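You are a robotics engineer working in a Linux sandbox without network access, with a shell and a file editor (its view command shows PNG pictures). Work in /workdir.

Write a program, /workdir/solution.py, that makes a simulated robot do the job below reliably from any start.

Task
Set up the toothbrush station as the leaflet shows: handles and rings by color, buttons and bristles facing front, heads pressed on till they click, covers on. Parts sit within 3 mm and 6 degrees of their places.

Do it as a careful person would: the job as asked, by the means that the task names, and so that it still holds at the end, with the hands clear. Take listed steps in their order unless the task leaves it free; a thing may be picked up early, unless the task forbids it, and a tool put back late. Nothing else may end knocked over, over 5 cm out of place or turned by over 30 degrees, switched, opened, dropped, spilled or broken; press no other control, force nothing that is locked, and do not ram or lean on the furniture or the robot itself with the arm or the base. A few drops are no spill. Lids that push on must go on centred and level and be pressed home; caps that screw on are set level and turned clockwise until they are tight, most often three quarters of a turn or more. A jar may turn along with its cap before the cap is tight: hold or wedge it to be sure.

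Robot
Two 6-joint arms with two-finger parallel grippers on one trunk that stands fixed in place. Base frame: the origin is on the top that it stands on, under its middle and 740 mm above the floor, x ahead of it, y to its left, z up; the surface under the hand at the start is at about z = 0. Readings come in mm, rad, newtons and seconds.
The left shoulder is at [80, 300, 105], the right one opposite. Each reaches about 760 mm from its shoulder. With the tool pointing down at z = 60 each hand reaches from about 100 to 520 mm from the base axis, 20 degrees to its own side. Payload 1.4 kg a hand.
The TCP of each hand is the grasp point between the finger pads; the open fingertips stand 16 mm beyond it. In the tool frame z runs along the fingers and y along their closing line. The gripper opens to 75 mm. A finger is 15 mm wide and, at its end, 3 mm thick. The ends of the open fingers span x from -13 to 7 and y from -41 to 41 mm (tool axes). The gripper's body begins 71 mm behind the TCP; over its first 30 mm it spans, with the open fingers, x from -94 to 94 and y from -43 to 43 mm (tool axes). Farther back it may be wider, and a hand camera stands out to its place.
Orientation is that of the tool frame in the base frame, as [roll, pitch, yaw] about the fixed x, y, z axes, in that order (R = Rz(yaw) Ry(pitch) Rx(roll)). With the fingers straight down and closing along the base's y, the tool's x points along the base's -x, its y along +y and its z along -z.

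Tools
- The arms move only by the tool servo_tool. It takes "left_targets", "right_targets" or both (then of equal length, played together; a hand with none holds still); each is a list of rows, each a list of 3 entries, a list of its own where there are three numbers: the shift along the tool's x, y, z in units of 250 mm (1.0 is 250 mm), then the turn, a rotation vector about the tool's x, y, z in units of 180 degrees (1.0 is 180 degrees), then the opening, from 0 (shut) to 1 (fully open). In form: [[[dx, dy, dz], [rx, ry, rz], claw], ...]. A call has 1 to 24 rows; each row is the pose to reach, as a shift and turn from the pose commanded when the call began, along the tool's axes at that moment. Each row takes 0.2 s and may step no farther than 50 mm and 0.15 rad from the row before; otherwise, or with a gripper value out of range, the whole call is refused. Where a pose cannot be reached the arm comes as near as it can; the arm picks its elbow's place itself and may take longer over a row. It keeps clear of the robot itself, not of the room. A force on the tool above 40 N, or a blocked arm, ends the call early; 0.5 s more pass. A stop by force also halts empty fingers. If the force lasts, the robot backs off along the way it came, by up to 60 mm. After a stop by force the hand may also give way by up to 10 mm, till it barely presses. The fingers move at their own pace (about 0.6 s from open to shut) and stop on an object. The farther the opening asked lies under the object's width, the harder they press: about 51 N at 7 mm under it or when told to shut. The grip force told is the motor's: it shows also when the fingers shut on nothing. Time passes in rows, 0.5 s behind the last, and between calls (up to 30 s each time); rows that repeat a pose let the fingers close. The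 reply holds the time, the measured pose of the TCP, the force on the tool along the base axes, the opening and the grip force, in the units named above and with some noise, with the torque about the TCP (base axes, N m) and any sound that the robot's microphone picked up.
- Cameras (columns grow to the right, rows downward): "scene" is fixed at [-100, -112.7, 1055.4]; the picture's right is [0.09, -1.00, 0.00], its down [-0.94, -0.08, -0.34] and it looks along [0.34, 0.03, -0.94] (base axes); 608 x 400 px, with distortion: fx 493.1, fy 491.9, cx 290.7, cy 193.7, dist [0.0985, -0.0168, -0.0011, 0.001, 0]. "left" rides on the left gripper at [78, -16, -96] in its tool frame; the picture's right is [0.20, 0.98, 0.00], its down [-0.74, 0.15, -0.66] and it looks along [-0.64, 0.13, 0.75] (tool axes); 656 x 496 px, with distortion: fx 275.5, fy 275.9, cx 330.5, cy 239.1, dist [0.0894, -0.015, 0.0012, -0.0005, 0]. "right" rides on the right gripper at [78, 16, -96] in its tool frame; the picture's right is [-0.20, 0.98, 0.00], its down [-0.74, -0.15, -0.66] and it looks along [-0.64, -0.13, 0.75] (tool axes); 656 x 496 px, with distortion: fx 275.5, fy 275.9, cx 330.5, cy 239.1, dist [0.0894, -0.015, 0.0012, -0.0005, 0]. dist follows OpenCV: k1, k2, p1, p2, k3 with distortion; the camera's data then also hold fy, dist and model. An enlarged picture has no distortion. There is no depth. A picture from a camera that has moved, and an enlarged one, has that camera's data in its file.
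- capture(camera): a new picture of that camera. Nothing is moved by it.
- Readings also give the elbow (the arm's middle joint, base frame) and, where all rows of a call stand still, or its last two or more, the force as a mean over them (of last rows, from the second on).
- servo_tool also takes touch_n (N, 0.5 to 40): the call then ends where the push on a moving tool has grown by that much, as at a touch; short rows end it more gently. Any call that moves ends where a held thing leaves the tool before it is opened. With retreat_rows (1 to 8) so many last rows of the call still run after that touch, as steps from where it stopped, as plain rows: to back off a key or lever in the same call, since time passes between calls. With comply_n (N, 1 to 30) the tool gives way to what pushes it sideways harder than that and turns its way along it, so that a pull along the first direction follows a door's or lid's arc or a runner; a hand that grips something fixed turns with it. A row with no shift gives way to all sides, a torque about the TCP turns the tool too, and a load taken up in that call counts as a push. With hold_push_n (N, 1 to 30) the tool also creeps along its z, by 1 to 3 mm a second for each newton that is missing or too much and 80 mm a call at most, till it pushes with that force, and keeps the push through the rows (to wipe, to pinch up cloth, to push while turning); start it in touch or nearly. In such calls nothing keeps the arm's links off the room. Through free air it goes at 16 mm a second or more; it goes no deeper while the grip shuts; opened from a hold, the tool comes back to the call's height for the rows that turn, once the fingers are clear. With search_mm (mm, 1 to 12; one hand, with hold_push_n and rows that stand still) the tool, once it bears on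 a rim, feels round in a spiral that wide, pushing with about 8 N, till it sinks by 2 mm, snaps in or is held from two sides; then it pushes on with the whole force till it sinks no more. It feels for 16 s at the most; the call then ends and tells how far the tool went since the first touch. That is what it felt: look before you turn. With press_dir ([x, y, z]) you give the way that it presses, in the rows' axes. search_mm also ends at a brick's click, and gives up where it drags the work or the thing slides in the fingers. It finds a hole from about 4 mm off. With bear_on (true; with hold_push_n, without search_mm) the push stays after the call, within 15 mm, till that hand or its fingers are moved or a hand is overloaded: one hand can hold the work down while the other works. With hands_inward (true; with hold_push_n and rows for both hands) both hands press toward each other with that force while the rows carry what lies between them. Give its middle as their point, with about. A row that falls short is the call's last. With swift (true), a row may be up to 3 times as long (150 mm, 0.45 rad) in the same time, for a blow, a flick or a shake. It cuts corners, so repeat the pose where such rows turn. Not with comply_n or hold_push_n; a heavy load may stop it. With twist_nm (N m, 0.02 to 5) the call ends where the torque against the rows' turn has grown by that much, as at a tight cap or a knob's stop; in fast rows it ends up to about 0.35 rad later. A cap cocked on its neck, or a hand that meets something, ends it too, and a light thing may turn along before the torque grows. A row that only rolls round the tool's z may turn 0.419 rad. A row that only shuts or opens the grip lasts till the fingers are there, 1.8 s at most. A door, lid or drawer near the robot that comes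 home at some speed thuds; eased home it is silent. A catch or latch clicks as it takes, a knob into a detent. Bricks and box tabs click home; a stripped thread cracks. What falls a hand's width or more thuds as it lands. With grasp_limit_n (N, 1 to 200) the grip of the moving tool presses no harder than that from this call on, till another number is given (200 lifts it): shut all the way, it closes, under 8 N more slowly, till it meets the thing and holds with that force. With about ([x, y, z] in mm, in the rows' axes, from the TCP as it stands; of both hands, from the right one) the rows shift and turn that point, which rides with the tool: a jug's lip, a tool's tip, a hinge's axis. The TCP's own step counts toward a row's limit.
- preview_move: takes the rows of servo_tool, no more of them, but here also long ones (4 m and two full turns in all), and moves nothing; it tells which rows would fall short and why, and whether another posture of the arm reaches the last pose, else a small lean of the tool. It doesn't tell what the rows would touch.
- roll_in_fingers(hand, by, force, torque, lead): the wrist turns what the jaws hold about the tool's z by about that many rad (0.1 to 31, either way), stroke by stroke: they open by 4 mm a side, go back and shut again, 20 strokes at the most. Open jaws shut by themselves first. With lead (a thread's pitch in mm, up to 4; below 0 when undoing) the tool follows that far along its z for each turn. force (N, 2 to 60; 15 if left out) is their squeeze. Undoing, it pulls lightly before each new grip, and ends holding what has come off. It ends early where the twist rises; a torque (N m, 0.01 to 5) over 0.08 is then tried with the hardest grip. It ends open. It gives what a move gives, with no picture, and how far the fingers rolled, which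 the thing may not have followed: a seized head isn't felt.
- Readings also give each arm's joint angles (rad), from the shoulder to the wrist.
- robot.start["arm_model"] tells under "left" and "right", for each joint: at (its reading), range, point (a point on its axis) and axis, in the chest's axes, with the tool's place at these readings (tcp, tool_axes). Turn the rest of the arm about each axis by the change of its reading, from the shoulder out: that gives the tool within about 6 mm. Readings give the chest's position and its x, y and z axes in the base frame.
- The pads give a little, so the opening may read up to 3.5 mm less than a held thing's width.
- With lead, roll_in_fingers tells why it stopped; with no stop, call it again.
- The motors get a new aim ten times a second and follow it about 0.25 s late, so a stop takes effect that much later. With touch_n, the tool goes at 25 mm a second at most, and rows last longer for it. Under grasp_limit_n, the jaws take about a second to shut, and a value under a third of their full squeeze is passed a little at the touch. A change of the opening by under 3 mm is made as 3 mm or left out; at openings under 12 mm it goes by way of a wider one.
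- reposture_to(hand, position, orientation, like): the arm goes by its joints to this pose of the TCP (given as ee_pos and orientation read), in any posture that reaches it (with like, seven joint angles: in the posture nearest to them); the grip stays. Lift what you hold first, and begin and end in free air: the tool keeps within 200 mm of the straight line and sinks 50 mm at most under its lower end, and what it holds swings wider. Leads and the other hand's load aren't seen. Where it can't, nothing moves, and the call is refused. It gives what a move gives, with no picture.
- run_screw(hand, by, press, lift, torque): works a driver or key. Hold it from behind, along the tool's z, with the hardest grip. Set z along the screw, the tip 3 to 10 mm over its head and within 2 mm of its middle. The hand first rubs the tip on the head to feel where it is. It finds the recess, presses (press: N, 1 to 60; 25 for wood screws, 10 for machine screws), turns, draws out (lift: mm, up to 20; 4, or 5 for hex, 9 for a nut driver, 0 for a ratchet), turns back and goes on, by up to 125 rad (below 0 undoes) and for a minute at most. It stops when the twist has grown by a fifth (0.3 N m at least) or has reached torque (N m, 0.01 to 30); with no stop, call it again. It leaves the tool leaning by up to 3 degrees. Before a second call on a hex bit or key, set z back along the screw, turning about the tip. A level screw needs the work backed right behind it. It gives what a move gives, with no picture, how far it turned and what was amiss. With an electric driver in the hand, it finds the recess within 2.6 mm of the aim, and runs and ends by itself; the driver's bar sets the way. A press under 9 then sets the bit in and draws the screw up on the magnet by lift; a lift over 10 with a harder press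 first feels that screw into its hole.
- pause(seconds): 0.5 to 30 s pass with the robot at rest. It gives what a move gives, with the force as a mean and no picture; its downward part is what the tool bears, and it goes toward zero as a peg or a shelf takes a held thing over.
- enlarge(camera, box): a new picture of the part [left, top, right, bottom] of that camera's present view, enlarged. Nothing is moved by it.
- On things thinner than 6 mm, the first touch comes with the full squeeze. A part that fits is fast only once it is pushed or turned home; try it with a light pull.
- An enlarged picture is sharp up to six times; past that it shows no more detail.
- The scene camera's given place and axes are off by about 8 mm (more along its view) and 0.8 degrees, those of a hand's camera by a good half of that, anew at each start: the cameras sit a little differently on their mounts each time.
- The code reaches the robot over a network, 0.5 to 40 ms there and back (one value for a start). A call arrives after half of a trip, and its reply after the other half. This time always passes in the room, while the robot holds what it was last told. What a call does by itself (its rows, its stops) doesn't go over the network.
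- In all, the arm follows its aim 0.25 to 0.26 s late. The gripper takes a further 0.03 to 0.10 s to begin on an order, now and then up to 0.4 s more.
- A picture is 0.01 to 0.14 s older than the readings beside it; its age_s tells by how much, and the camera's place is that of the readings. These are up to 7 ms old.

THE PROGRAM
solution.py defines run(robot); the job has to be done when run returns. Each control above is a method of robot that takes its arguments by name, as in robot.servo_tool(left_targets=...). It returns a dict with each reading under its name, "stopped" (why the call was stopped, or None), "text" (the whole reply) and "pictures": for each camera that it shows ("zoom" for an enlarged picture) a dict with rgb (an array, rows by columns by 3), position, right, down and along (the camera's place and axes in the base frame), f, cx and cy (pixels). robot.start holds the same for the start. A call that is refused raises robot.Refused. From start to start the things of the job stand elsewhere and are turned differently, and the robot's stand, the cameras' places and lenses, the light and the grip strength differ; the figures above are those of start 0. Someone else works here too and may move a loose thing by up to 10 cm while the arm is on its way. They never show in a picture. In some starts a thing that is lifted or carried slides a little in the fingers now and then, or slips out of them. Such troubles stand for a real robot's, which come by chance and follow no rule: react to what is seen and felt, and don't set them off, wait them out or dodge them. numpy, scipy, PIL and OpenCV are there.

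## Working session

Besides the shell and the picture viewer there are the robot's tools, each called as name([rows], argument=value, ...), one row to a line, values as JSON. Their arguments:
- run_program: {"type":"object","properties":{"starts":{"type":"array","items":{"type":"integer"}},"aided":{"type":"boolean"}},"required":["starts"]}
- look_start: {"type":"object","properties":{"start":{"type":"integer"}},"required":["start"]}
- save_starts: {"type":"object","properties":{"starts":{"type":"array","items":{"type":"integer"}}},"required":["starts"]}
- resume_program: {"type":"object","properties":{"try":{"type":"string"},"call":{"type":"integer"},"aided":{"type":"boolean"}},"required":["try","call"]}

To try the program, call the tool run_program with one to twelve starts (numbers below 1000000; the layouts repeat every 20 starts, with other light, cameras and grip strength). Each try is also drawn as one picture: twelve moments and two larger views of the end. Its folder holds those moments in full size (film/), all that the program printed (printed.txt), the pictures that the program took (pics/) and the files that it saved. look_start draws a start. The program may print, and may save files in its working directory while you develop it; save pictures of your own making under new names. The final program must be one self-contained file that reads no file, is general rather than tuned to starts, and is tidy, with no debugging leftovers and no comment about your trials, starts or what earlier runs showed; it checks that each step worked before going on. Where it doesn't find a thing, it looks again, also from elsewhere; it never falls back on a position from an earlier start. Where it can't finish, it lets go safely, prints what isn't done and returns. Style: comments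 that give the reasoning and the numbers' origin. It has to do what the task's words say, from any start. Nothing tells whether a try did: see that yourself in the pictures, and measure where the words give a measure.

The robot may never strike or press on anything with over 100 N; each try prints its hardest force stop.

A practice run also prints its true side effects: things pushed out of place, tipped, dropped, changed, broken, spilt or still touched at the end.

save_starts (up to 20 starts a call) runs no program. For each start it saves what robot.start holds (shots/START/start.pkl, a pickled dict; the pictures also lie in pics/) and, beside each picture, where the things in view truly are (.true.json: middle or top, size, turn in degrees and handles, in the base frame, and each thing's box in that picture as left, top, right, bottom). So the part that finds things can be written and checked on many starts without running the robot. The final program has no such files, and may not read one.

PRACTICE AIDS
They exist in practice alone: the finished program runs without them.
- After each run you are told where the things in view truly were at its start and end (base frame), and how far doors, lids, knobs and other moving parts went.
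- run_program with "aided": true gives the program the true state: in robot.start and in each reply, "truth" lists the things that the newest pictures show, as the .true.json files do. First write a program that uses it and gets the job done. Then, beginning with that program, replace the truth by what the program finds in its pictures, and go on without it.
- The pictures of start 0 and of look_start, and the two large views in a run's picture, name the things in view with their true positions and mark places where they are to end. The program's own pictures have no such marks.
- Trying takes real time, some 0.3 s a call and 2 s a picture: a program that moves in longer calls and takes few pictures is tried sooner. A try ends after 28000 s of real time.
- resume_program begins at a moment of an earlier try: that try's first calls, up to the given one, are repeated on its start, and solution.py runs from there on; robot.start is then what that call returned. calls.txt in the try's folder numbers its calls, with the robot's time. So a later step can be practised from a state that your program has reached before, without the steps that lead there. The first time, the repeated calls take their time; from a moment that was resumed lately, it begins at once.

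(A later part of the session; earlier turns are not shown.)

View /workdir/runs/003_start2/film.png

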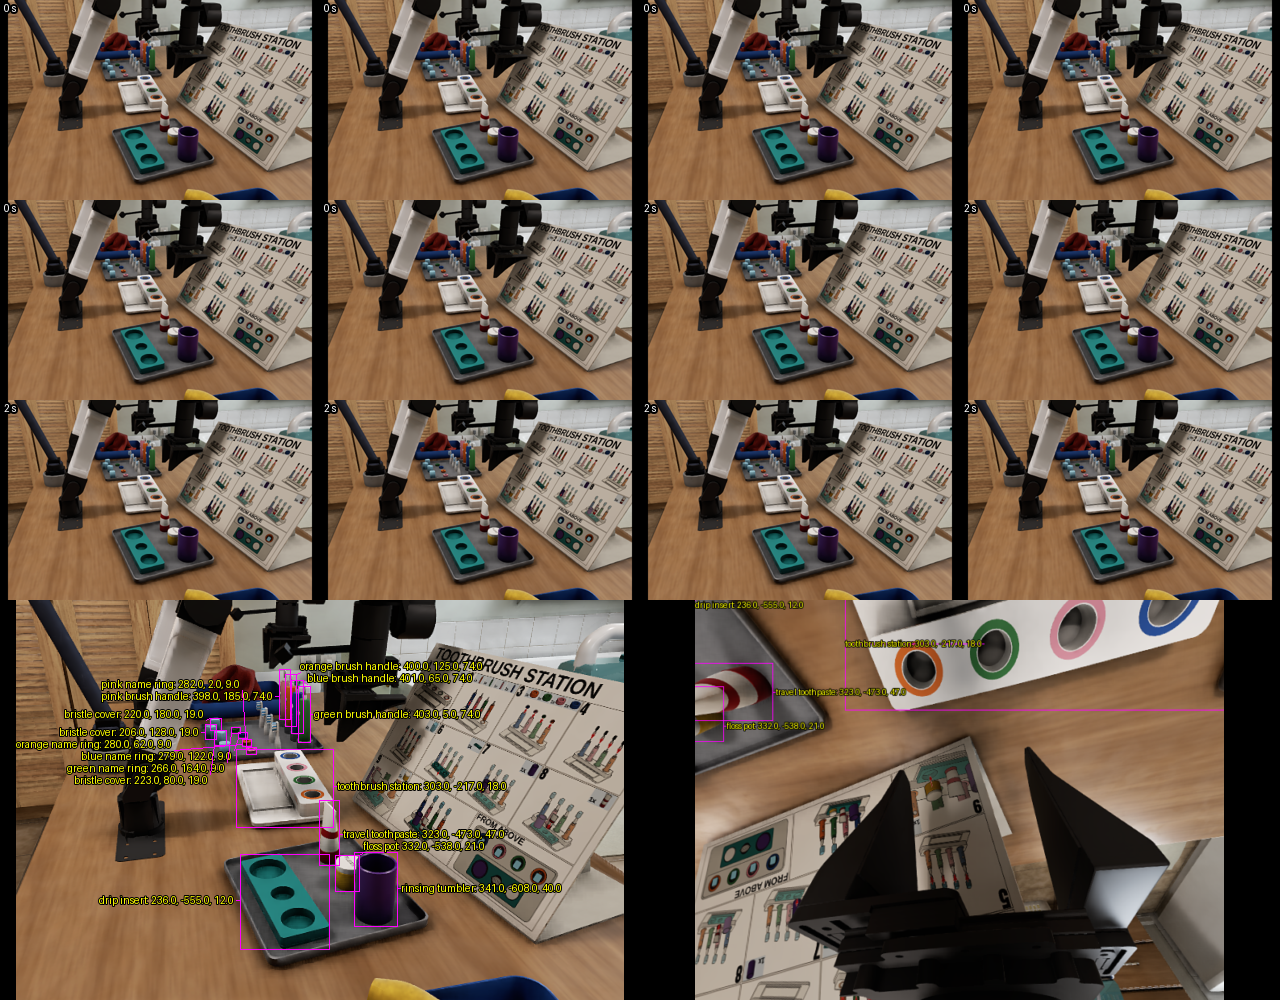

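```bash
cd /workdir; python3 -c "
from PIL import Image
W=Image.new('RGB',(608*3,397*3))
for i in range(9):
    W.paste(Image.open(f'runs/003_start2/pics/{i+2:03d}_zoom.png'),((i%3)*608,(i//3)*397))
W.save('v/a.png')
"
```

```text
(no output)
```

View /workdir/v/a.png

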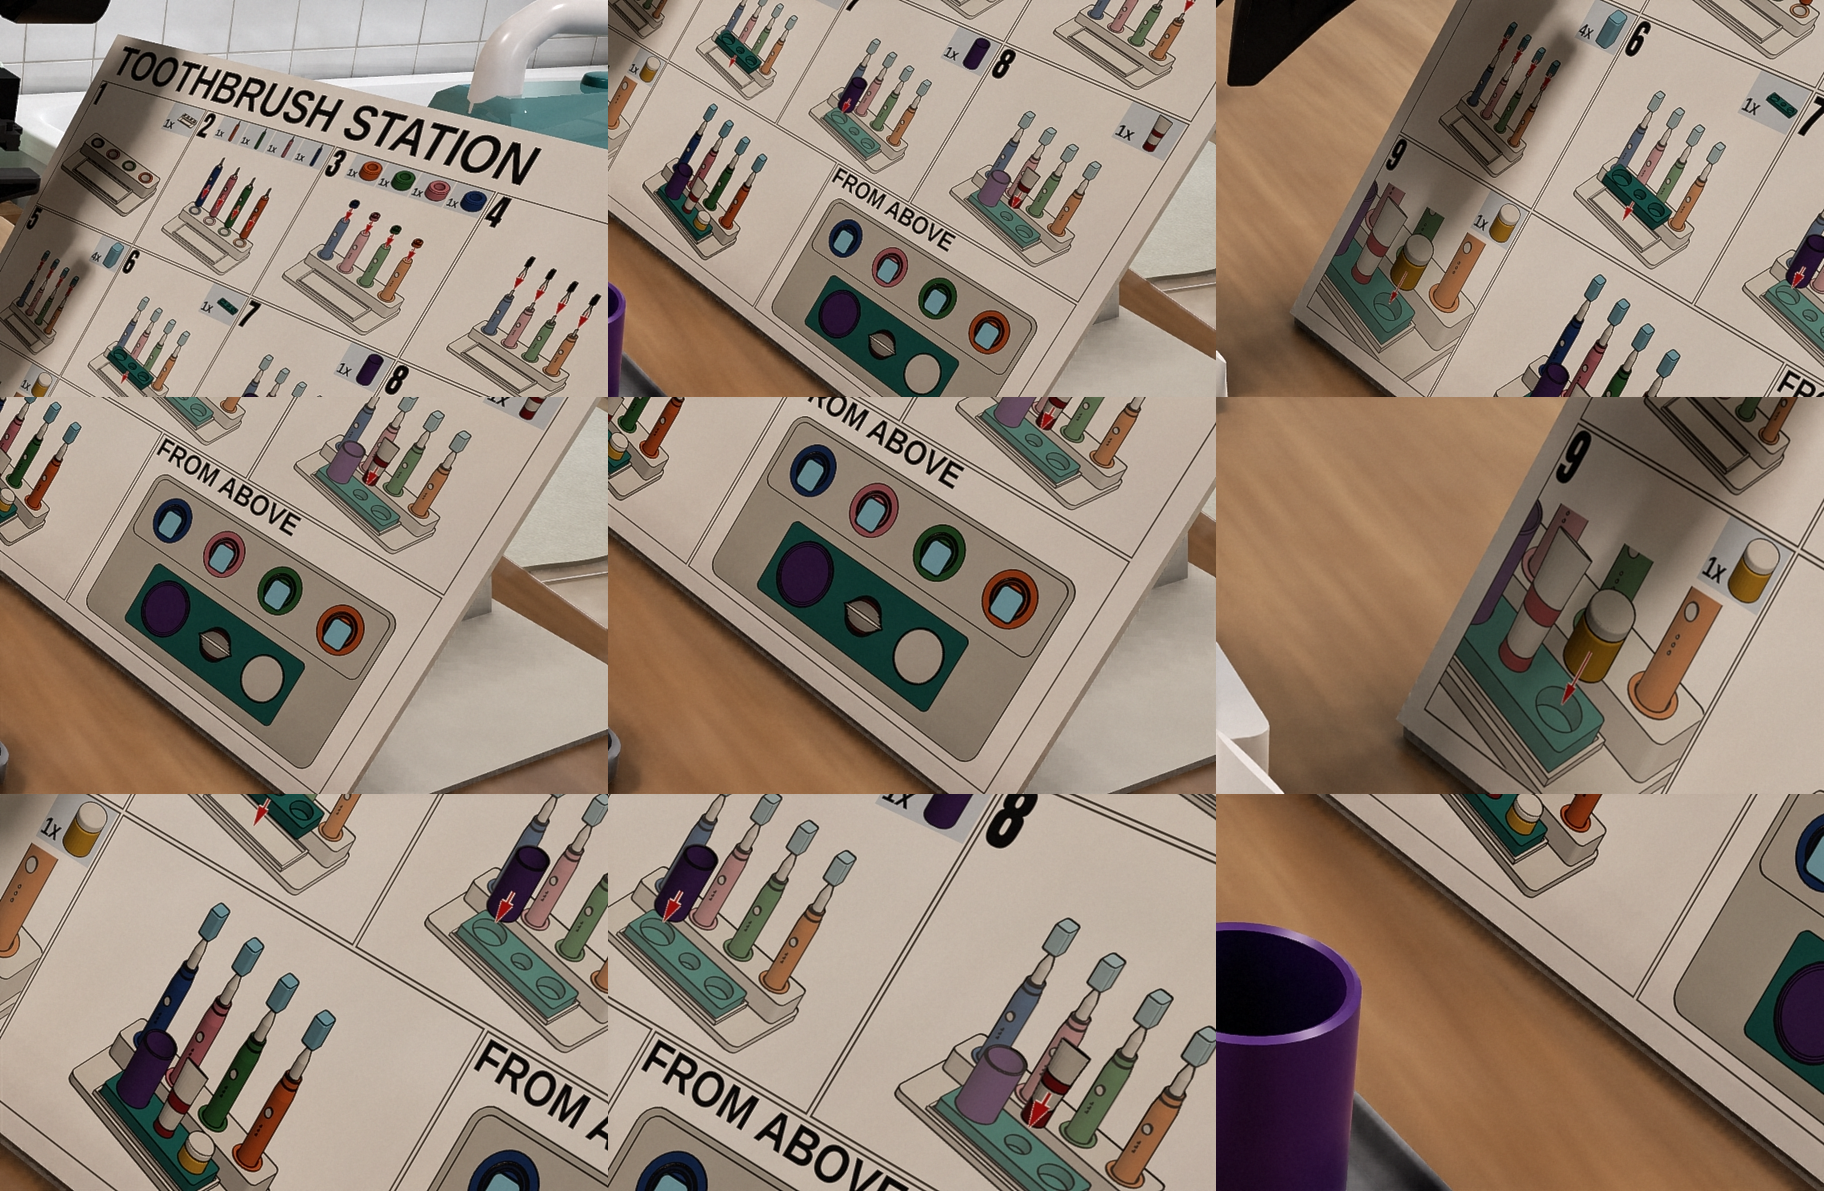

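```bash
cd /workdir
mkdir -p dev; cat > dev/kin.py <<'EOF'
import numpy as np
from scipy.spatial.transform import Rotation as Rot
class Chain:
    def __init__(s,m,chest=(0,0,105.)):
        idx=[0,1,3,4,5,6]; s.idx=idx
        s.at=np.array(m['at'])[idx]; s.rng=np.array(m['range'])[idx]
        s.pt=np.array(m['point'])[idx]+chest; s.ax=np.array(m['axis'],float)[idx]
        s.ax/=np.linalg.norm(s.ax,axis=1)[:,None]
        s.tcp=np.array(m['tcp'])+chest
        s.R0=Rot.from_matrix(np.array(m['tool_axes']).T).as_matrix()
    def fk(s,q,jac=False):
        R=np.eye(3); t=np.zeros(3); P=[];A=[]
        for i in range(6):
            a=R@s.ax[i]; p=R@s.pt[i]+t; P.append(p);A.append(a)
            Q=Rot.from_rotvec(a*(q[i]-s.at[i])).as_matrix()
            R=Q@R; t=Q@(t-p)+p
        p=R@s.tcp+t
        if jac:
            J=np.array([np.r_[np.cross(a,p-o),a] for a,o in zip(A,P)]).T
            return p,R@s.R0,J,P
        return p,R@s.R0
    def ik(s,p,R,q=None,n=60):
        q=s.at.copy() if q is None else q.copy()
        for _ in range(n):
            p0,R0,J,_=s.fk(q,True)
            e=np.r_[p-p0,200*Rot.from_matrix(R@R0.T).as_rotvec()]
            if np.linalg.norm(e)<0.02: break
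            J=J.copy(); J[3:]*=200
            d=np.linalg.solve(J.T@J+20*np.eye(6),J.T@e)
            q=q+d*min(1,0.4/np.abs(d).max())
        return q,np.linalg.norm(e), np.minimum(q-s.rng[:,0],s.rng[:,1]-q)
def toolR(az,tilt):
    return Rot.from_euler('z',az,degrees=True).as_matrix()@Rot.from_euler('y',-tilt,degrees=True).as_matrix()@np.diag([-1,1,-1.])
EOF
python3 -c "
import sys,pickle; sys.path.insert(0,'dev')
from kin import *
s=pickle.load(open('shots/2/start.pkl','rb'))
c=Chain(s['arm_model']['left'])
print(np.round(c.R0,3), Rot.from_euler('xyz',s['left_orientation']).as_matrix().round(3))
p,R=c.fk(np.array([0.009, 0.387,1.269, 1.517, 1.555, 0.016])); print(p,Rot.from_matrix(R).as_euler('xyz'))
print(toolR(0,20))
for tilt in (0,5,10,15,20,25,30,45):
  out=[]
  for r in range(150,701,50):
    zs=[z for z in range(0,420,10) if (lambda o:o[1]<1 and o[2].min()>0.02)(c.ik(np.array([60+r,300,z]),toolR(0,tilt)))]
    out.append(f'{r}:{min(zs)}-{max(zs)}' if zs else f'{r}:-')
  print(tilt,' '.join(out))
"

```

```text
[[-1.    -0.006 -0.002]
 [-0.006  1.    -0.016]
 [ 0.002 -0.016 -1.   ]] [[-1.    -0.006 -0.002]
 [-0.006  1.    -0.016]
 [ 0.002 -0.016 -1.   ]]
[377.27881836 293.79039269 149.66049671] [-3.12626602 -0.0316313  -3.13453867]
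[[-0.93969262  0.          0.34202014]
 [ 0.          1.          0.        ]
 [-0.34202014  0.         -0.93969262]]
0 150:0-160 200:0-170 250:0-170 300:0-160 350:0-140 400:0-100 450:0-40 500:- 550:- 600:- 650:- 700:-
5 150:0-170 200:0-190 250:0-190 300:0-180 350:0-160 400:0-130 450:0-80 500:- 550:- 600:- 650:- 700:-
10 150:0-190 200:0-200 250:0-210 300:0-200 350:0-190 400:0-160 450:0-120 500:0-50 550:- 600:- 650:- 700:-
15 150:0-200 200:0-220 250:0-230 300:0-230 350:0-220 400:0-190 450:0-160 500:0-90 550:- 600:- 650:- 700:-
20 150:0-220 200:0-240 250:0-250 300:0-250 350:0-240 400:0-220 450:0-190 500:0-130 550:0-30 600:- 650:- 700:-
25 150:0-240 200:0-260 250:0-270 300:0-270 350:0-270 400:0-250 450:0-220 500:0-170 550:0-80 600:- 650:- 700:-
30 150:0-260 200:0-280 250:0-290 300:0-300 350:0-290 400:0-280 450:0-250 500:0-200 550:0-130 600:0-10 650:- 700:-
45 150:0-320 200:0-350 250:0-370 300:0-370 350:0-370 400:0-350 450:0-330 500:0-290 550:0-240 600:0-170 650:0-60 700:-
```

```bash
cd /workdir; cat > dev/lib0.py <<'EOF'
import numpy as np, json, pickle
from scipy.spatial.transform import Rotation as Rot
from kin import *
np.set_printoptions(precision=2,suppress=True,linewidth=200)
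class Bot:
    def __init__(s,robot):
        s.r=robot; s.last=robot.start; s.claw={h:1.0 for h in('left','right')}
        m=pickle.load(open('/workdir/shots/0/start.pkl','rb'))['arm_model'] if 'arm_model' not in robot.start else robot.start['arm_model']
        s.ch={h:Chain(m[h]) for h in('left','right')}
        s.log=[]
    def pose(s,h):
        return np.array(s.last[h+'_ee_pos']),Rot.from_euler('xyz',s.last[h+'_orientation']).as_matrix()
    def q(s,h): return np.array(s.last[h+'_joint angles'])[[0,1,3,4,5,6]]
    def call(s,**k):
        r=s.r.servo_tool(**k); s.last=r
        if r['stopped']: print('STOP',r['stopped'])
        for l in r['text'].split('\n'):
            if 'out of reach' in l or 'sound' in l or 'heard' in l: print('   ',l)
        return r
    def rows(s,h,p,R,claw=None,step=40,rstep=0.14,hold=0):
        p0,R0=s.pose(h)
        if claw is not None: s.claw[h]=claw
        d=R0.T@(np.asarray(p,float)-p0); w=Rot.from_matrix(R0.T@R).as_rotvec()
        n=max(1,int(np.ceil(max(np.linalg.norm(d)/step,np.linalg.norm(w)/rstep))))
        out=[[list(d*i/n/250),list(w*i/n/np.pi),s.claw[h]] for i in range(1,n+1)]
        return out+[out[-1]]*hold
    def go(s,h,p,R,claw=None,step=40,hold=0,**k):
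        while True:
            rows=s.rows(h,p,R,claw,step,hold=hold)
            r=s.call(**{h+'_targets':rows[:24]},**k)
            if len(rows)<=24 or r['stopped']: return r
    def shift(s,h,d,claw=None,step=40,hold=0,**k):
        p,R=s.pose(h); return s.go(h,p+d,R,claw,step,hold,**k)
    def grip(s,h,claw,**k):
        s.claw[h]=claw
        return s.call(**{h+'_targets':[[[0,0,0],[0,0,0],claw]]},**k)
    def cap(s,c):
        r=s.r.capture(camera=c); s.truth=r.get('truth'); return r['pictures'][c]
    def zoom(s,c,box):
        r=s.r.enlarge(camera=c,box=[int(round(b)) for b in box]); s.truth=r.get('truth'); return r['pictures']['zoom']
    def zoom_at(s,c,P,w,base=None):
        pic=base or s.cap(c); u=project(pic,P); H,W=pic['rgb'].shape[:2]; h=w*H/W
        x=np.clip(u[0]-w/2,0,W-w); y=np.clip(u[1]-h/2,0,H-h)
        return s.zoom(c,[x,y,x+w,y+h])
    def show(s,h):
        p,R=s.pose(h); print(h,p,np.degrees(s.last[h+'_orientation']),'q',s.q(h),'F',s.last[h+'_wrist_force'],'open',s.last[h+'_opening'],s.last[h+'_gripper_force'],'t',s.last['clock'])
def project(pic,P):
    P=np.asarray(P,float); M=np.array([pic['right'],pic['down'],pic['along']])
    c=(P-pic['position'])@M.T; x=c[...,0]/c[...,2]; y=c[...,1]/c[...,2]
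    k=pic.get('dist')
    if k is not None:
        r2=x*x+y*y; g=1+k[0]*r2+k[1]*r2*r2
        x,y=x*g+2*k[2]*x*y+k[3]*(r2+2*x*x),y*g+k[2]*(r2+2*y*y)+2*k[3]*x*y
    return np.stack([pic['f']*x+pic['cx'],pic.get('fy',pic['f'])*y+pic['cy']],-1)
def thing(truth,name):
    return [t for t in truth if name in t['name']]
EOF
cat > dev/mont.py <<'EOF'
#!/usr/bin/env python3
# usage: mont.py run cols scale n1 n2 ...  -> v/a.png
import sys,glob
from PIL import Image, ImageDraw
run=sorted(glob.glob(f'/workdir/runs/{sys.argv[1]}*'))[-1]; cols=int(sys.argv[2]); sc=float(sys.argv[3])
fs=[]
al=sorted(glob.glob(run+'/pics/*.png'),key=lambda f:int(f.split('/')[-1].split('_')[0]))
for a in sys.argv[4:]:
    if '-' in a:
        lo,hi=map(int,a.split('-')); fs+=[f for f in al if lo<=int(f.split('/')[-1].split('_')[0])<=hi]
    else: fs+=[f for f in al if int(f.split('/')[-1].split('_')[0])==int(a)]
ims=[Image.open(f) for f in fs]; w=int(max(i.width for i in ims)*sc); h=int(max(i.height for i in ims)*sc)
W=Image.new('RGB',(w*cols,h*((len(ims)+cols-1)//cols)))
for i,(f,im) in enumerate(zip(fs,ims)):
    im=im.resize((int(im.width*sc),int(im.height*sc)),Image.LANCZOS); ImageDraw.Draw(im).text((3,3),f.split('/')[-1],fill=(255,255,0))
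    W.paste(im,((i%cols)*w,(i//cols)*h))
W.save('/workdir/v/a.png'); print(W.size,len(ims))
EOF
chmod +x dev/mont.py
cat > solution.py <<'EOF'
import sys; sys.path.insert(0,'/workdir/dev')
from lib0 import *
def run(robot):
    b=Bot(robot)
    # right hand as a camera, looking at the left gripper
    b.go('right',[330,-280,170],toolR(0,15))
    b.go('right',[330,-180,230],toolR(80,45)); b.show('right')
    b.go('left',[390,290,160],toolR(0,15))
    b.go('left',[330,200,190],toolR(0,20)); b.show('left')
    pic=b.cap('right')
    b.zoom_at('right',[290,200,270],250,pic)
    b.go('left',[330,130,190],toolR(-80,20)); b.show('left')
    pic=b.cap('right')
    b.zoom_at('right',[330,150,270],250,pic)
    b.grip('left',0.3)
    b.zoom_at('right',[330,150,270],250,pic)
    b.go('left',[330,130,190],toolR(0,20)); b.show('left')
    b.zoom_at('right',[290,130,270],250,pic)
    pic=b.cap('left')
    b.go('left',[330,290,200],toolR(0,20)); b.show('left')
    b.go('right',[330,-40,110],toolR(80,30)); b.show('right')
    pic=b.cap('right')
    for P,w in (([403,100,74],200),([340,100,45],130),([282,100,9],110),([225,100,19],110)):
        b.zoom_at('right',P,w,pic)
EOF
```

```text
(no output)
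```

run_program(starts=[14], aided=true)

```text
start 14: the program ran to its end; ended at 16 s after 21 calls; force stops 0; side effects: none; picture: runs/004_start14/film.png
truly, at the start (base frame, mm): toothbrush station middle [312.0, -68.0, 18.0], turned 9.0 degrees; drip insert middle [239.0, -430.0, 12.0], turned -89.0 degrees; rinsing tumbler middle [337.0, -494.0, 40.0], turned -89.0 degrees; travel toothpaste middle [334.0, -358.0, 47.0], turned -89.0 degrees; floss pot middle [336.0, -424.0, 21.0], turned -89.0 degrees; blue brush handle middle [403.0, 160.0, 74.0], turned -90.0 degrees; blue name ring middle [282.0, 220.0, 9.0], turned -90.0 degrees; bristle cover middle [225.0, 280.0, 19.0], turned -90.0 degrees; pink brush handle middle [403.0, 280.0, 74.0], turned -90.0 degrees; pink name ring middle [282.0, 100.0, 9.0], turned -90.0 degrees; bristle cover middle [225.0, 220.0, 19.0], turned -90.0 degrees; green brush handle middle [403.0, 100.0, 74.0], turned -90.0 degrees; green name ring middle [282.0, 280.0, 9.0], turned -90.0 degrees; bristle cover middle [225.0, 160.0, 19.0], turned -90.0 degrees; orange brush handle middle [403.0, 220.0, 74.0], turned -90.0 degrees; orange name ring middle [270.0, 180.0, 9.0], turned -62.0 degrees
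truly, at the end (base frame, mm): toothbrush station middle [312.0, -68.0, 18.0], turned 9.0 degrees; drip insert middle [239.0, -430.0, 12.0], turned -89.0 degrees; rinsing tumbler middle [337.0, -494.0, 40.0], turned -89.0 degrees; travel toothpaste middle [334.0, -358.0, 47.0], turned -89.0 degrees; floss pot middle [336.0, -424.0, 21.0], turned -89.0 degrees; blue brush handle middle [403.0, 160.0, 74.0], turned -90.0 degrees; blue name ring middle [282.0, 220.0, 9.0], turned -90.0 degrees; bristle cover middle [225.0, 280.0, 19.0], turned -90.0 degrees; pink brush handle middle [403.0, 280.0, 74.0], turned -90.0 degrees; pink name ring middle [282.0, 100.0, 9.0], turned -90.0 degrees; bristle cover middle [225.0, 220.0, 19.0], turned -90.0 degrees; green brush handle middle [403.0, 100.0, 74.0], turned -90.0 degrees; green name ring middle [282.0, 280.0, 9.0], turned -90.0 degrees; bristle cover middle [225.0, 160.0, 19.0], turned -90.0 degrees; orange brush handle middle [403.0, 220.0, 74.0], turned -90.0 degrees; orange name ring middle [270.0, 180.0, 9.0], turned -62.0 degrees
right [ 335.5 -184.3  225. ] [-177.62   43.83 -101.87] q [ 0.14 -0.12  1.62  1.28  0.88 -1.07] F [-2.9, 0.5, -3.4] open 74.9 0.0 t 3.9
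left [335.3 197.2 187.4] [-179.68   20.51  177.9 ] q [ 0.37 -0.05  1.62  1.23  1.68  0.32] F [4.3, -1.1, 3.7] open 74.9 0.1 t 6.0
left [330.7 136.7 185.8] [177.9   19.02 104.79] q [ 0.53  0.07  1.5   1.31  1.37 -0.75] F [-3.9, 3.2, -5.2] open 74.9 0.1 t 8.6
left [328.3 126.3 188. ] [-178.71   18.91  176.7 ] q [0.58 0.08 1.48 1.28 1.71 0.5 ] F [-2.0, 2.7, -2.5] open 22.1 0.1 t 12.2
left [330.9 288.9 205.7] [ 178.19   21.31 -176.13] q [ 0.07 -0.13  1.62  1.28  1.65  0.13] F [3.6, -0.6, 3.1] open 22.1 0.1 t 13.8
right [318.6 -39.2 109.7] [177.67  29.97 -98.32] q [ 0.69  0.14  1.75  0.86  1.2  -0.67] F [-2.0, -3.1, -1.3] open 74.9 0.1 t 15.4
```

```bash
cd /workdir; dev/mont.py 004 3 0.95 1-14
```

```text
(1869, 952) 5
```

View /workdir/v/a.png

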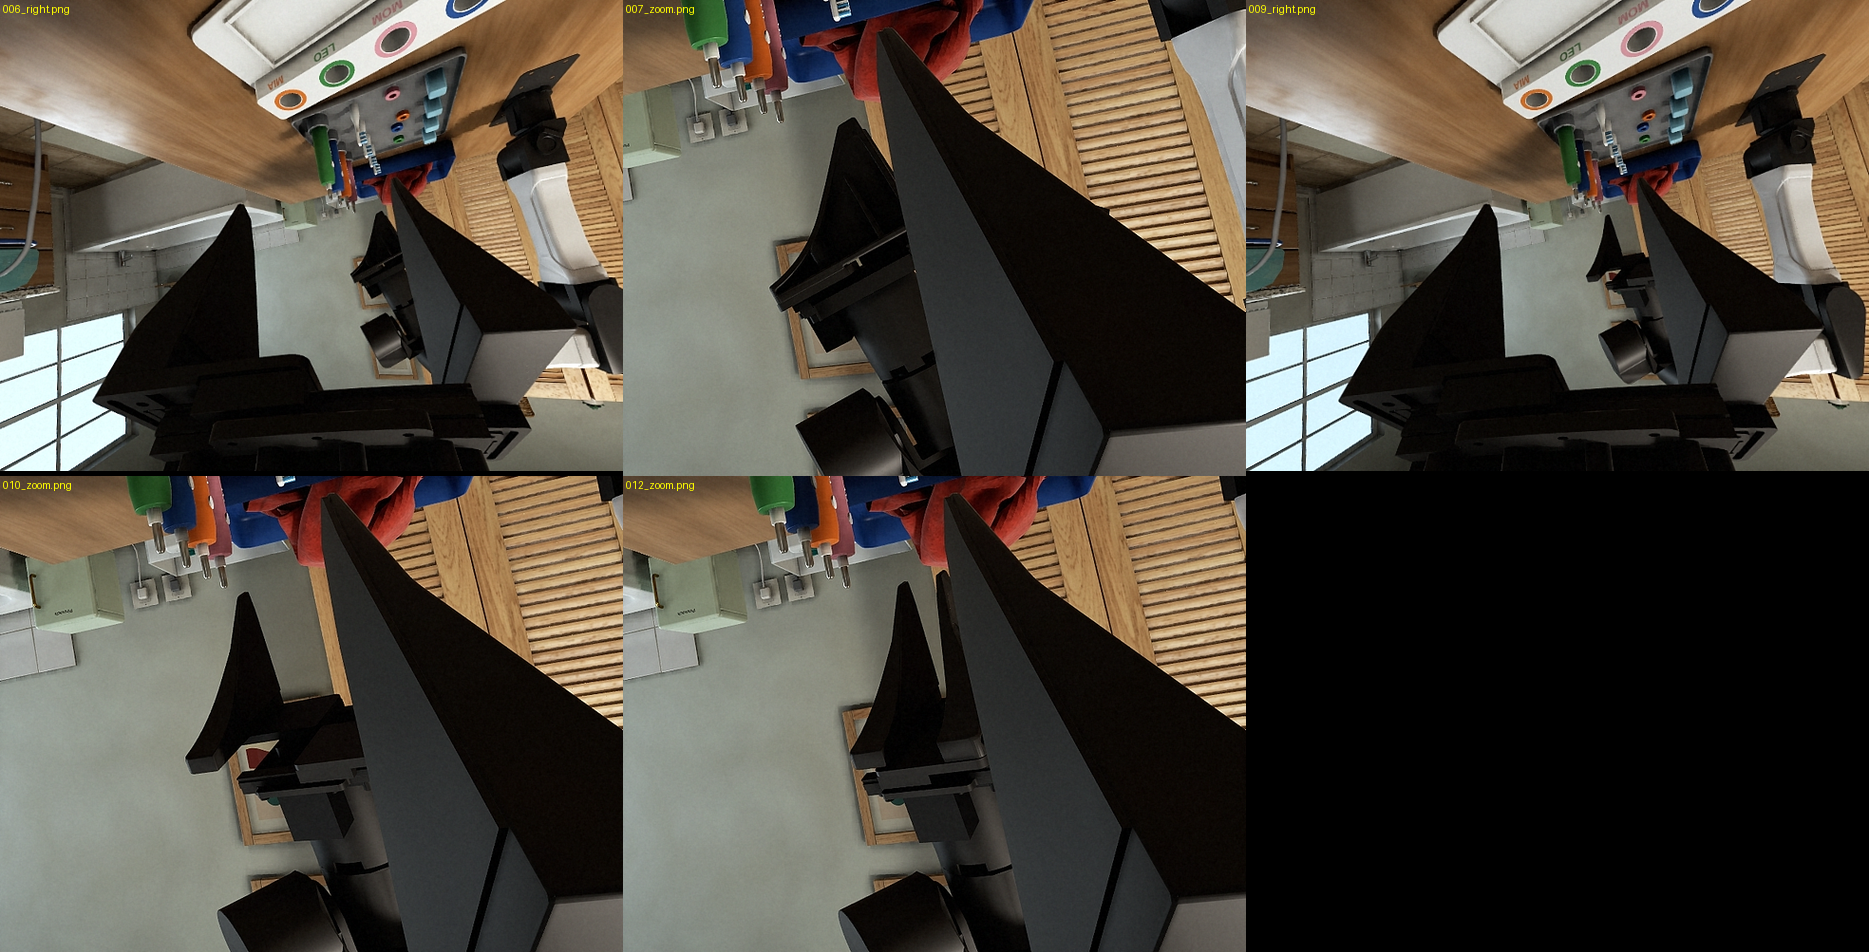

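```bash
cd /workdir; ls runs/004_start14/pics | tr '\n' ' '; dev/mont.py 004 3 0.95 14-30
```

```text
000_left.json 000_left.png 000_right.json 000_right.png 000_scene.json 000_scene.png 006_right.json 006_right.png 007_zoom.json 007_zoom.png 009_right.json 009_right.png 010_zoom.json 010_zoom.png 012_zoom.json 012_zoom.png 015_zoom.json 015_zoom.png 016_left.json 016_left.png 019_right.json 019_right.png 020_zoom.json 020_zoom.png 021_zoom.json 021_zoom.png 022_zoom.json 022_zoom.png 023_zoom.json 023_zoom.png (1869, 1428) 7
```

View /workdir/v/a.png

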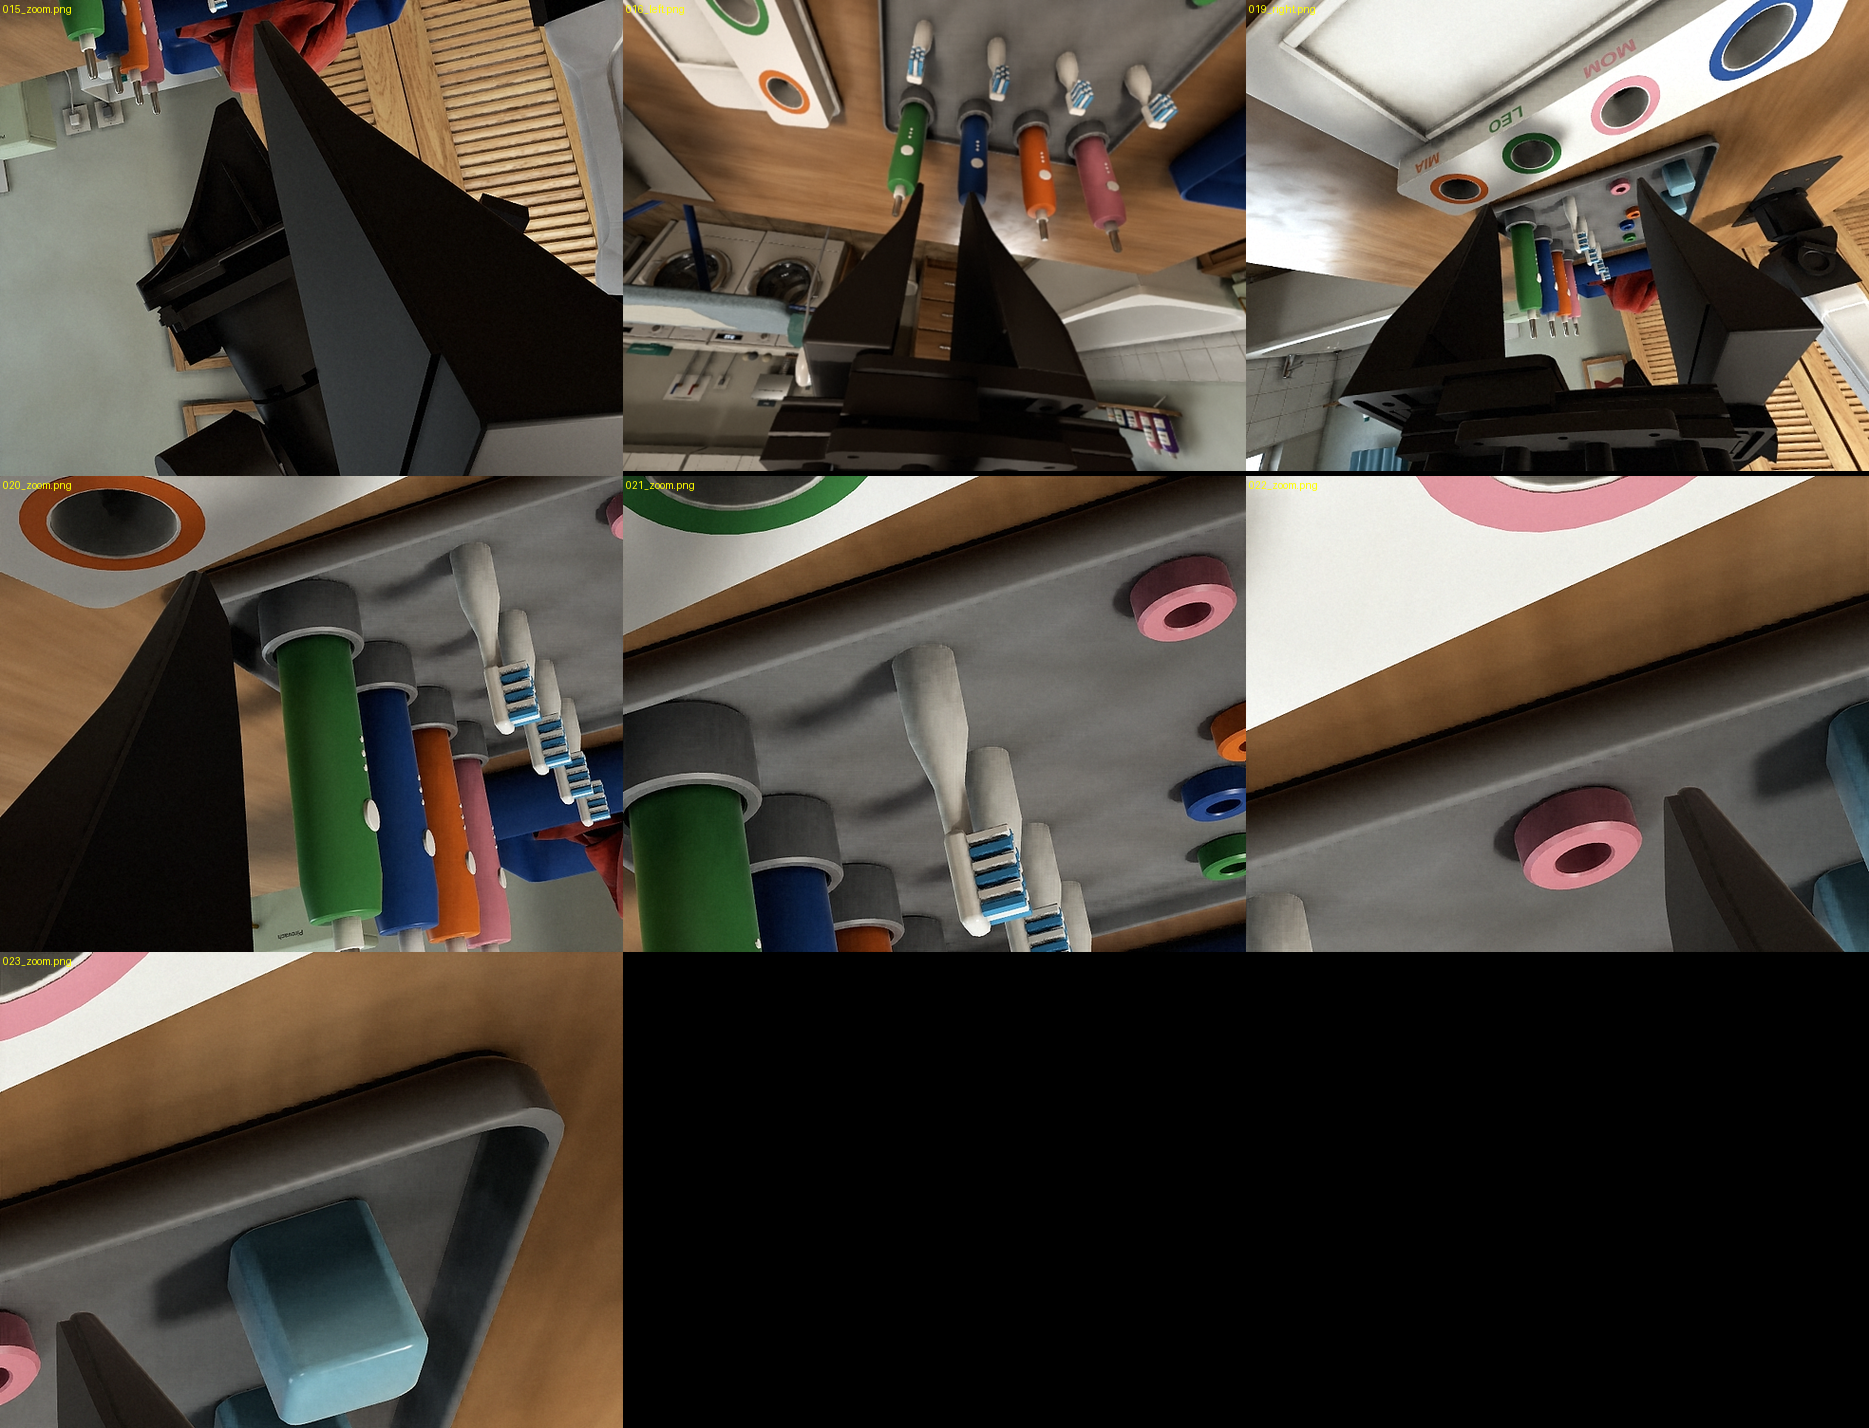

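```bash
cd /workdir; cat > solution.py <<'EOF'
import sys; sys.path.insert(0,'/workdir/dev')
from lib0 import *
def run(robot):
    b=Bot(robot)
    st=thing(robot.start['truth'],'station')[0]; c=np.array(st['centre']); a=np.radians(st['yaw'])
    ey=np.array([-np.sin(a),np.cos(a),0]); g=c+42*ey
    b.go('right',[330,-280,150],toolR(0,5))
    pic=b.cap('scene')
    b.zoom_at('scene',[320,-280,230],170,pic)
    az=st['yaw']+180
    b.go('right',[g[0],g[1],110],toolR(az-10,0)); b.show('right')
    b.go('right',[g[0],g[1],110],toolR(az,0)); b.show('right')
    b.zoom_at('scene',[g[0],g[1],190],170,pic)
    b.cap('right')
    b.go('right',[g[0],g[1],36],toolR(az,0),step=20); b.show('right')
    b.zoom_at('scene',[g[0],g[1],40],100,pic)
    b.grip('right',0); b.show('right')
    b.cap('right'); print(thing(b.truth,'station'))
    b.shift('right',[0,0,30],step=10); b.show('right')
    b.zoom_at('scene',[g[0],g[1],40],200,pic); print(thing(b.truth,'station'))
    b.go('right',[g[0]-40,g[1]+20,62],toolR(az-70,0),step=20); b.show('right')
    b.cap('scene'); print(thing(b.truth,'station'))
    b.shift('right',[0,0,-30],step=10,touch_n=8); b.show('right')
    b.grip('right',1); b.shift('right',[0,0,90]); b.show('right')
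EOF
```

```text
(no output)
```

run_program(starts=[2], aided=true)

```text
start 2: the program ran to its end; ended at 16 s after 18 calls; force stops 0; side effects: none; picture: runs/005_start2/film.png
truly, at the start (base frame, mm): toothbrush station middle [303.0, -217.0, 18.0], turned -91.0 degrees; drip insert middle [236.0, -555.0, 12.0], turned -82.0 degrees; rinsing tumbler middle [341.0, -608.0, 40.0], turned -82.0 degrees; travel toothpaste middle [323.0, -473.0, 47.0], turned -82.0 degrees; floss pot middle [332.0, -538.0, 21.0], turned -82.0 degrees; blue brush handle middle [401.0, 65.0, 74.0], turned -88.0 degrees; blue name ring middle [279.0, 122.0, 9.0], turned -88.0 degrees; bristle cover middle [220.0, 180.0, 19.0], turned -88.0 degrees; pink brush handle middle [398.0, 185.0, 74.0], turned -88.0 degrees; pink name ring middle [282.0, 2.0, 9.0], turned -88.0 degrees; bristle cover middle [206.0, 128.0, 19.0], turned 37.0 degrees; green brush handle middle [403.0, 5.0, 74.0], turned -88.0 degrees; green name ring middle [266.0, 164.0, 9.0], turned 104.0 degrees; bristle cover middle [223.0, 80.0, 19.0], turned -124.0 degrees; orange brush handle middle [400.0, 125.0, 74.0], turned -88.0 degrees; orange name ring middle [280.0, 62.0, 9.0], turned -88.0 degrees
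truly, at the end (base frame, mm): toothbrush station middle [295.0, -166.0, 18.0], turned -149.0 degrees; drip insert middle [236.0, -555.0, 12.0], turned -82.0 degrees; rinsing tumbler middle [341.0, -608.0, 40.0], turned -82.0 degrees; travel toothpaste middle [323.0, -473.0, 47.0], turned -82.0 degrees; floss pot middle [332.0, -538.0, 21.0], turned -82.0 degrees; blue brush handle middle [401.0, 65.0, 74.0], turned -88.0 degrees; blue name ring middle [279.0, 122.0, 9.0], turned -88.0 degrees; bristle cover middle [220.0, 180.0, 19.0], turned -88.0 degrees; pink brush handle middle [398.0, 185.0, 74.0], turned -88.0 degrees; pink name ring middle [282.0, 2.0, 9.0], turned -88.0 degrees; bristle cover middle [206.0, 128.0, 19.0], turned 37.0 degrees; green brush handle middle [403.0, 5.0, 74.0], turned -88.0 degrees; green name ring middle [266.0, 164.0, 9.0], turned 104.0 degrees; bristle cover middle [223.0, 80.0, 19.0], turned -124.0 degrees; orange brush handle middle [400.0, 125.0, 74.0], turned -88.0 degrees; orange name ring middle [280.0, 62.0, 9.0], turned -88.0 degrees
right [ 344.9 -219.   113.6] [-178.99    0.29 -104.22] q [ 0.4   0.17  1.69  1.27  1.58 -0.92] F [-0.6, -0.3, 2.2] open 75.0 0.1 t 3.5
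right [ 347.8 -219.   107.2] [180.02  -0.52 -90.93] q [ 0.41  0.17  1.72  1.26  1.58 -1.14] F [1.3, -0.4, 2.9] open 75.0 0.1 t 4.5
right [ 344.6 -219.5   38.5] [179.79  -0.52 -89.32] q [ 0.42  0.21  1.95  0.99  1.58 -1.17] F [0.3, -0.8, 2.1] open 75.0 0.1 t 5.9
right [ 342.5 -218.9   37.2] [179.51  -0.4  -89.38] q [ 0.42  0.21  1.95  0.99  1.57 -1.16] F [-0.2, -0.1, 3.5] open 56.3 57.8 t 7.4
[{'name': 'toothbrush station', 'centre': [303.0, -217.0, 18.0], 'size': [270.0, 140.0, 36.0], 'yaw': -91.0, 'tilt': 0, 'foot_top_z': [0.0, 36.0]}]
right [ 344.6 -218.2   41.9] [179.68  -0.29 -89.32] q [ 0.42  0.21  1.93  1.01  1.57 -1.16] F [-3.9, -1.7, -11.3] open 56.3 57.8 t 8.6
[{'name': 'toothbrush station', 'centre': [307.0, -216.0, 21.0], 'size': [270.0, 140.0, 36.0], 'yaw': -91.0, 'tilt': 1, 'foot_top_z': [2.0, 40.0]}]
STOP stopped in row 9 (right hand): the held thing left the tool; the commanded pose is now the measured one
right [ 304.1 -196.2   70.2] [-179.51   -1.09 -158.48] q [0.4  0.18 1.85 1.13 1.58 0.03] F [-0.1, 1.3, -2.6] open 12.1 0.0 t 11.2
[{'name': 'toothbrush station', 'centre': [295.0, -166.0, 18.0], 'size': [270.0, 140.0, 36.0], 'yaw': -149.0, 'tilt': 0, 'foot_top_z': [0.0, 36.0]}]
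right [ 303.9 -195.5   51.6] [-179.62   -0.63 -158.59] q [0.4  0.19 1.91 1.05 1.58 0.03] F [1.3, 1.5, 7.4] open 0.0 41.4 t 13.0
right [ 309.1 -187.5  118.6] [ 179.28   -0.57 -158.71] q [0.41 0.18 1.66 1.32 1.56 0.04] F [-0.7, 1.0, -1.7] open 75.0 0.0 t 16.1
```

```bash
cd /workdir; dev/mont.py 005 3 0.95 3-15
```

```text
(1869, 942) 6
```

View /workdir/v/a.png

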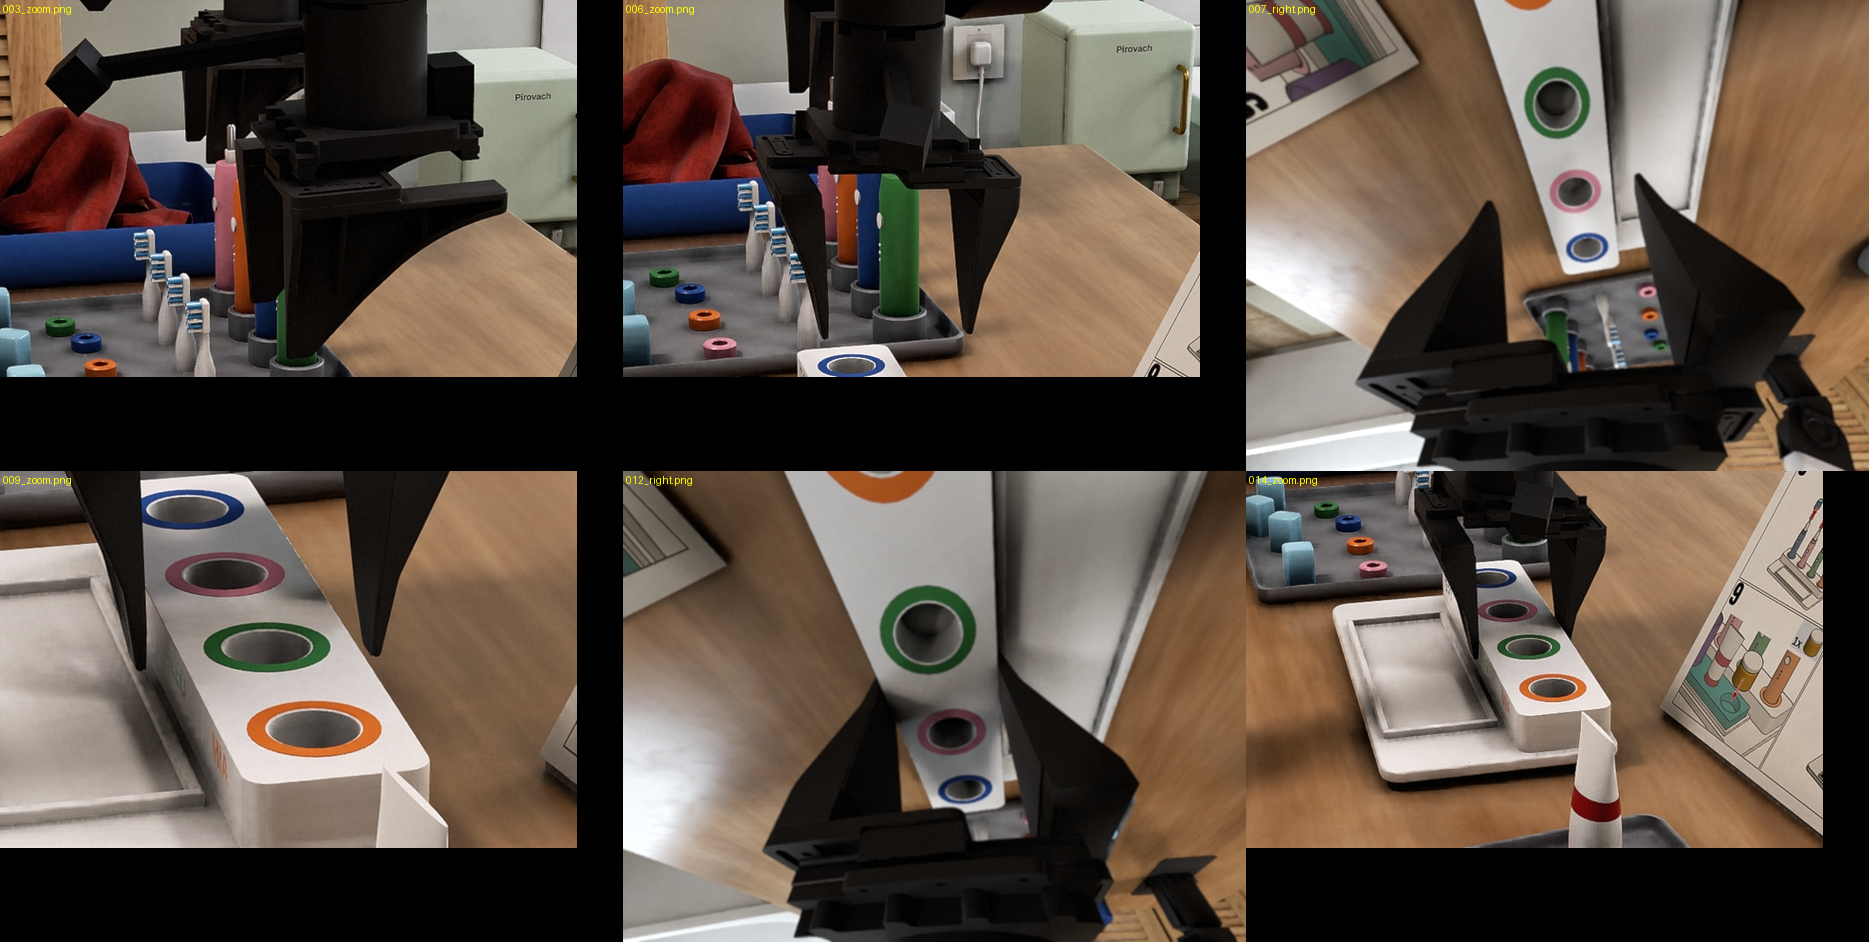

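```bash
cd /workdir
python3 -c "
from PIL import Image
W=Image.new('RGB',(380*5,200*4))
for i in range(20):
    W.paste(Image.open(f'shots/{i}/pics/000_left.png').crop((0,0,570,300)).resize((380,200),Image.LANCZOS),((i%5)*380,(i//5)*200))
W.save('v/a.png')
"
```

```text
(no output)
```

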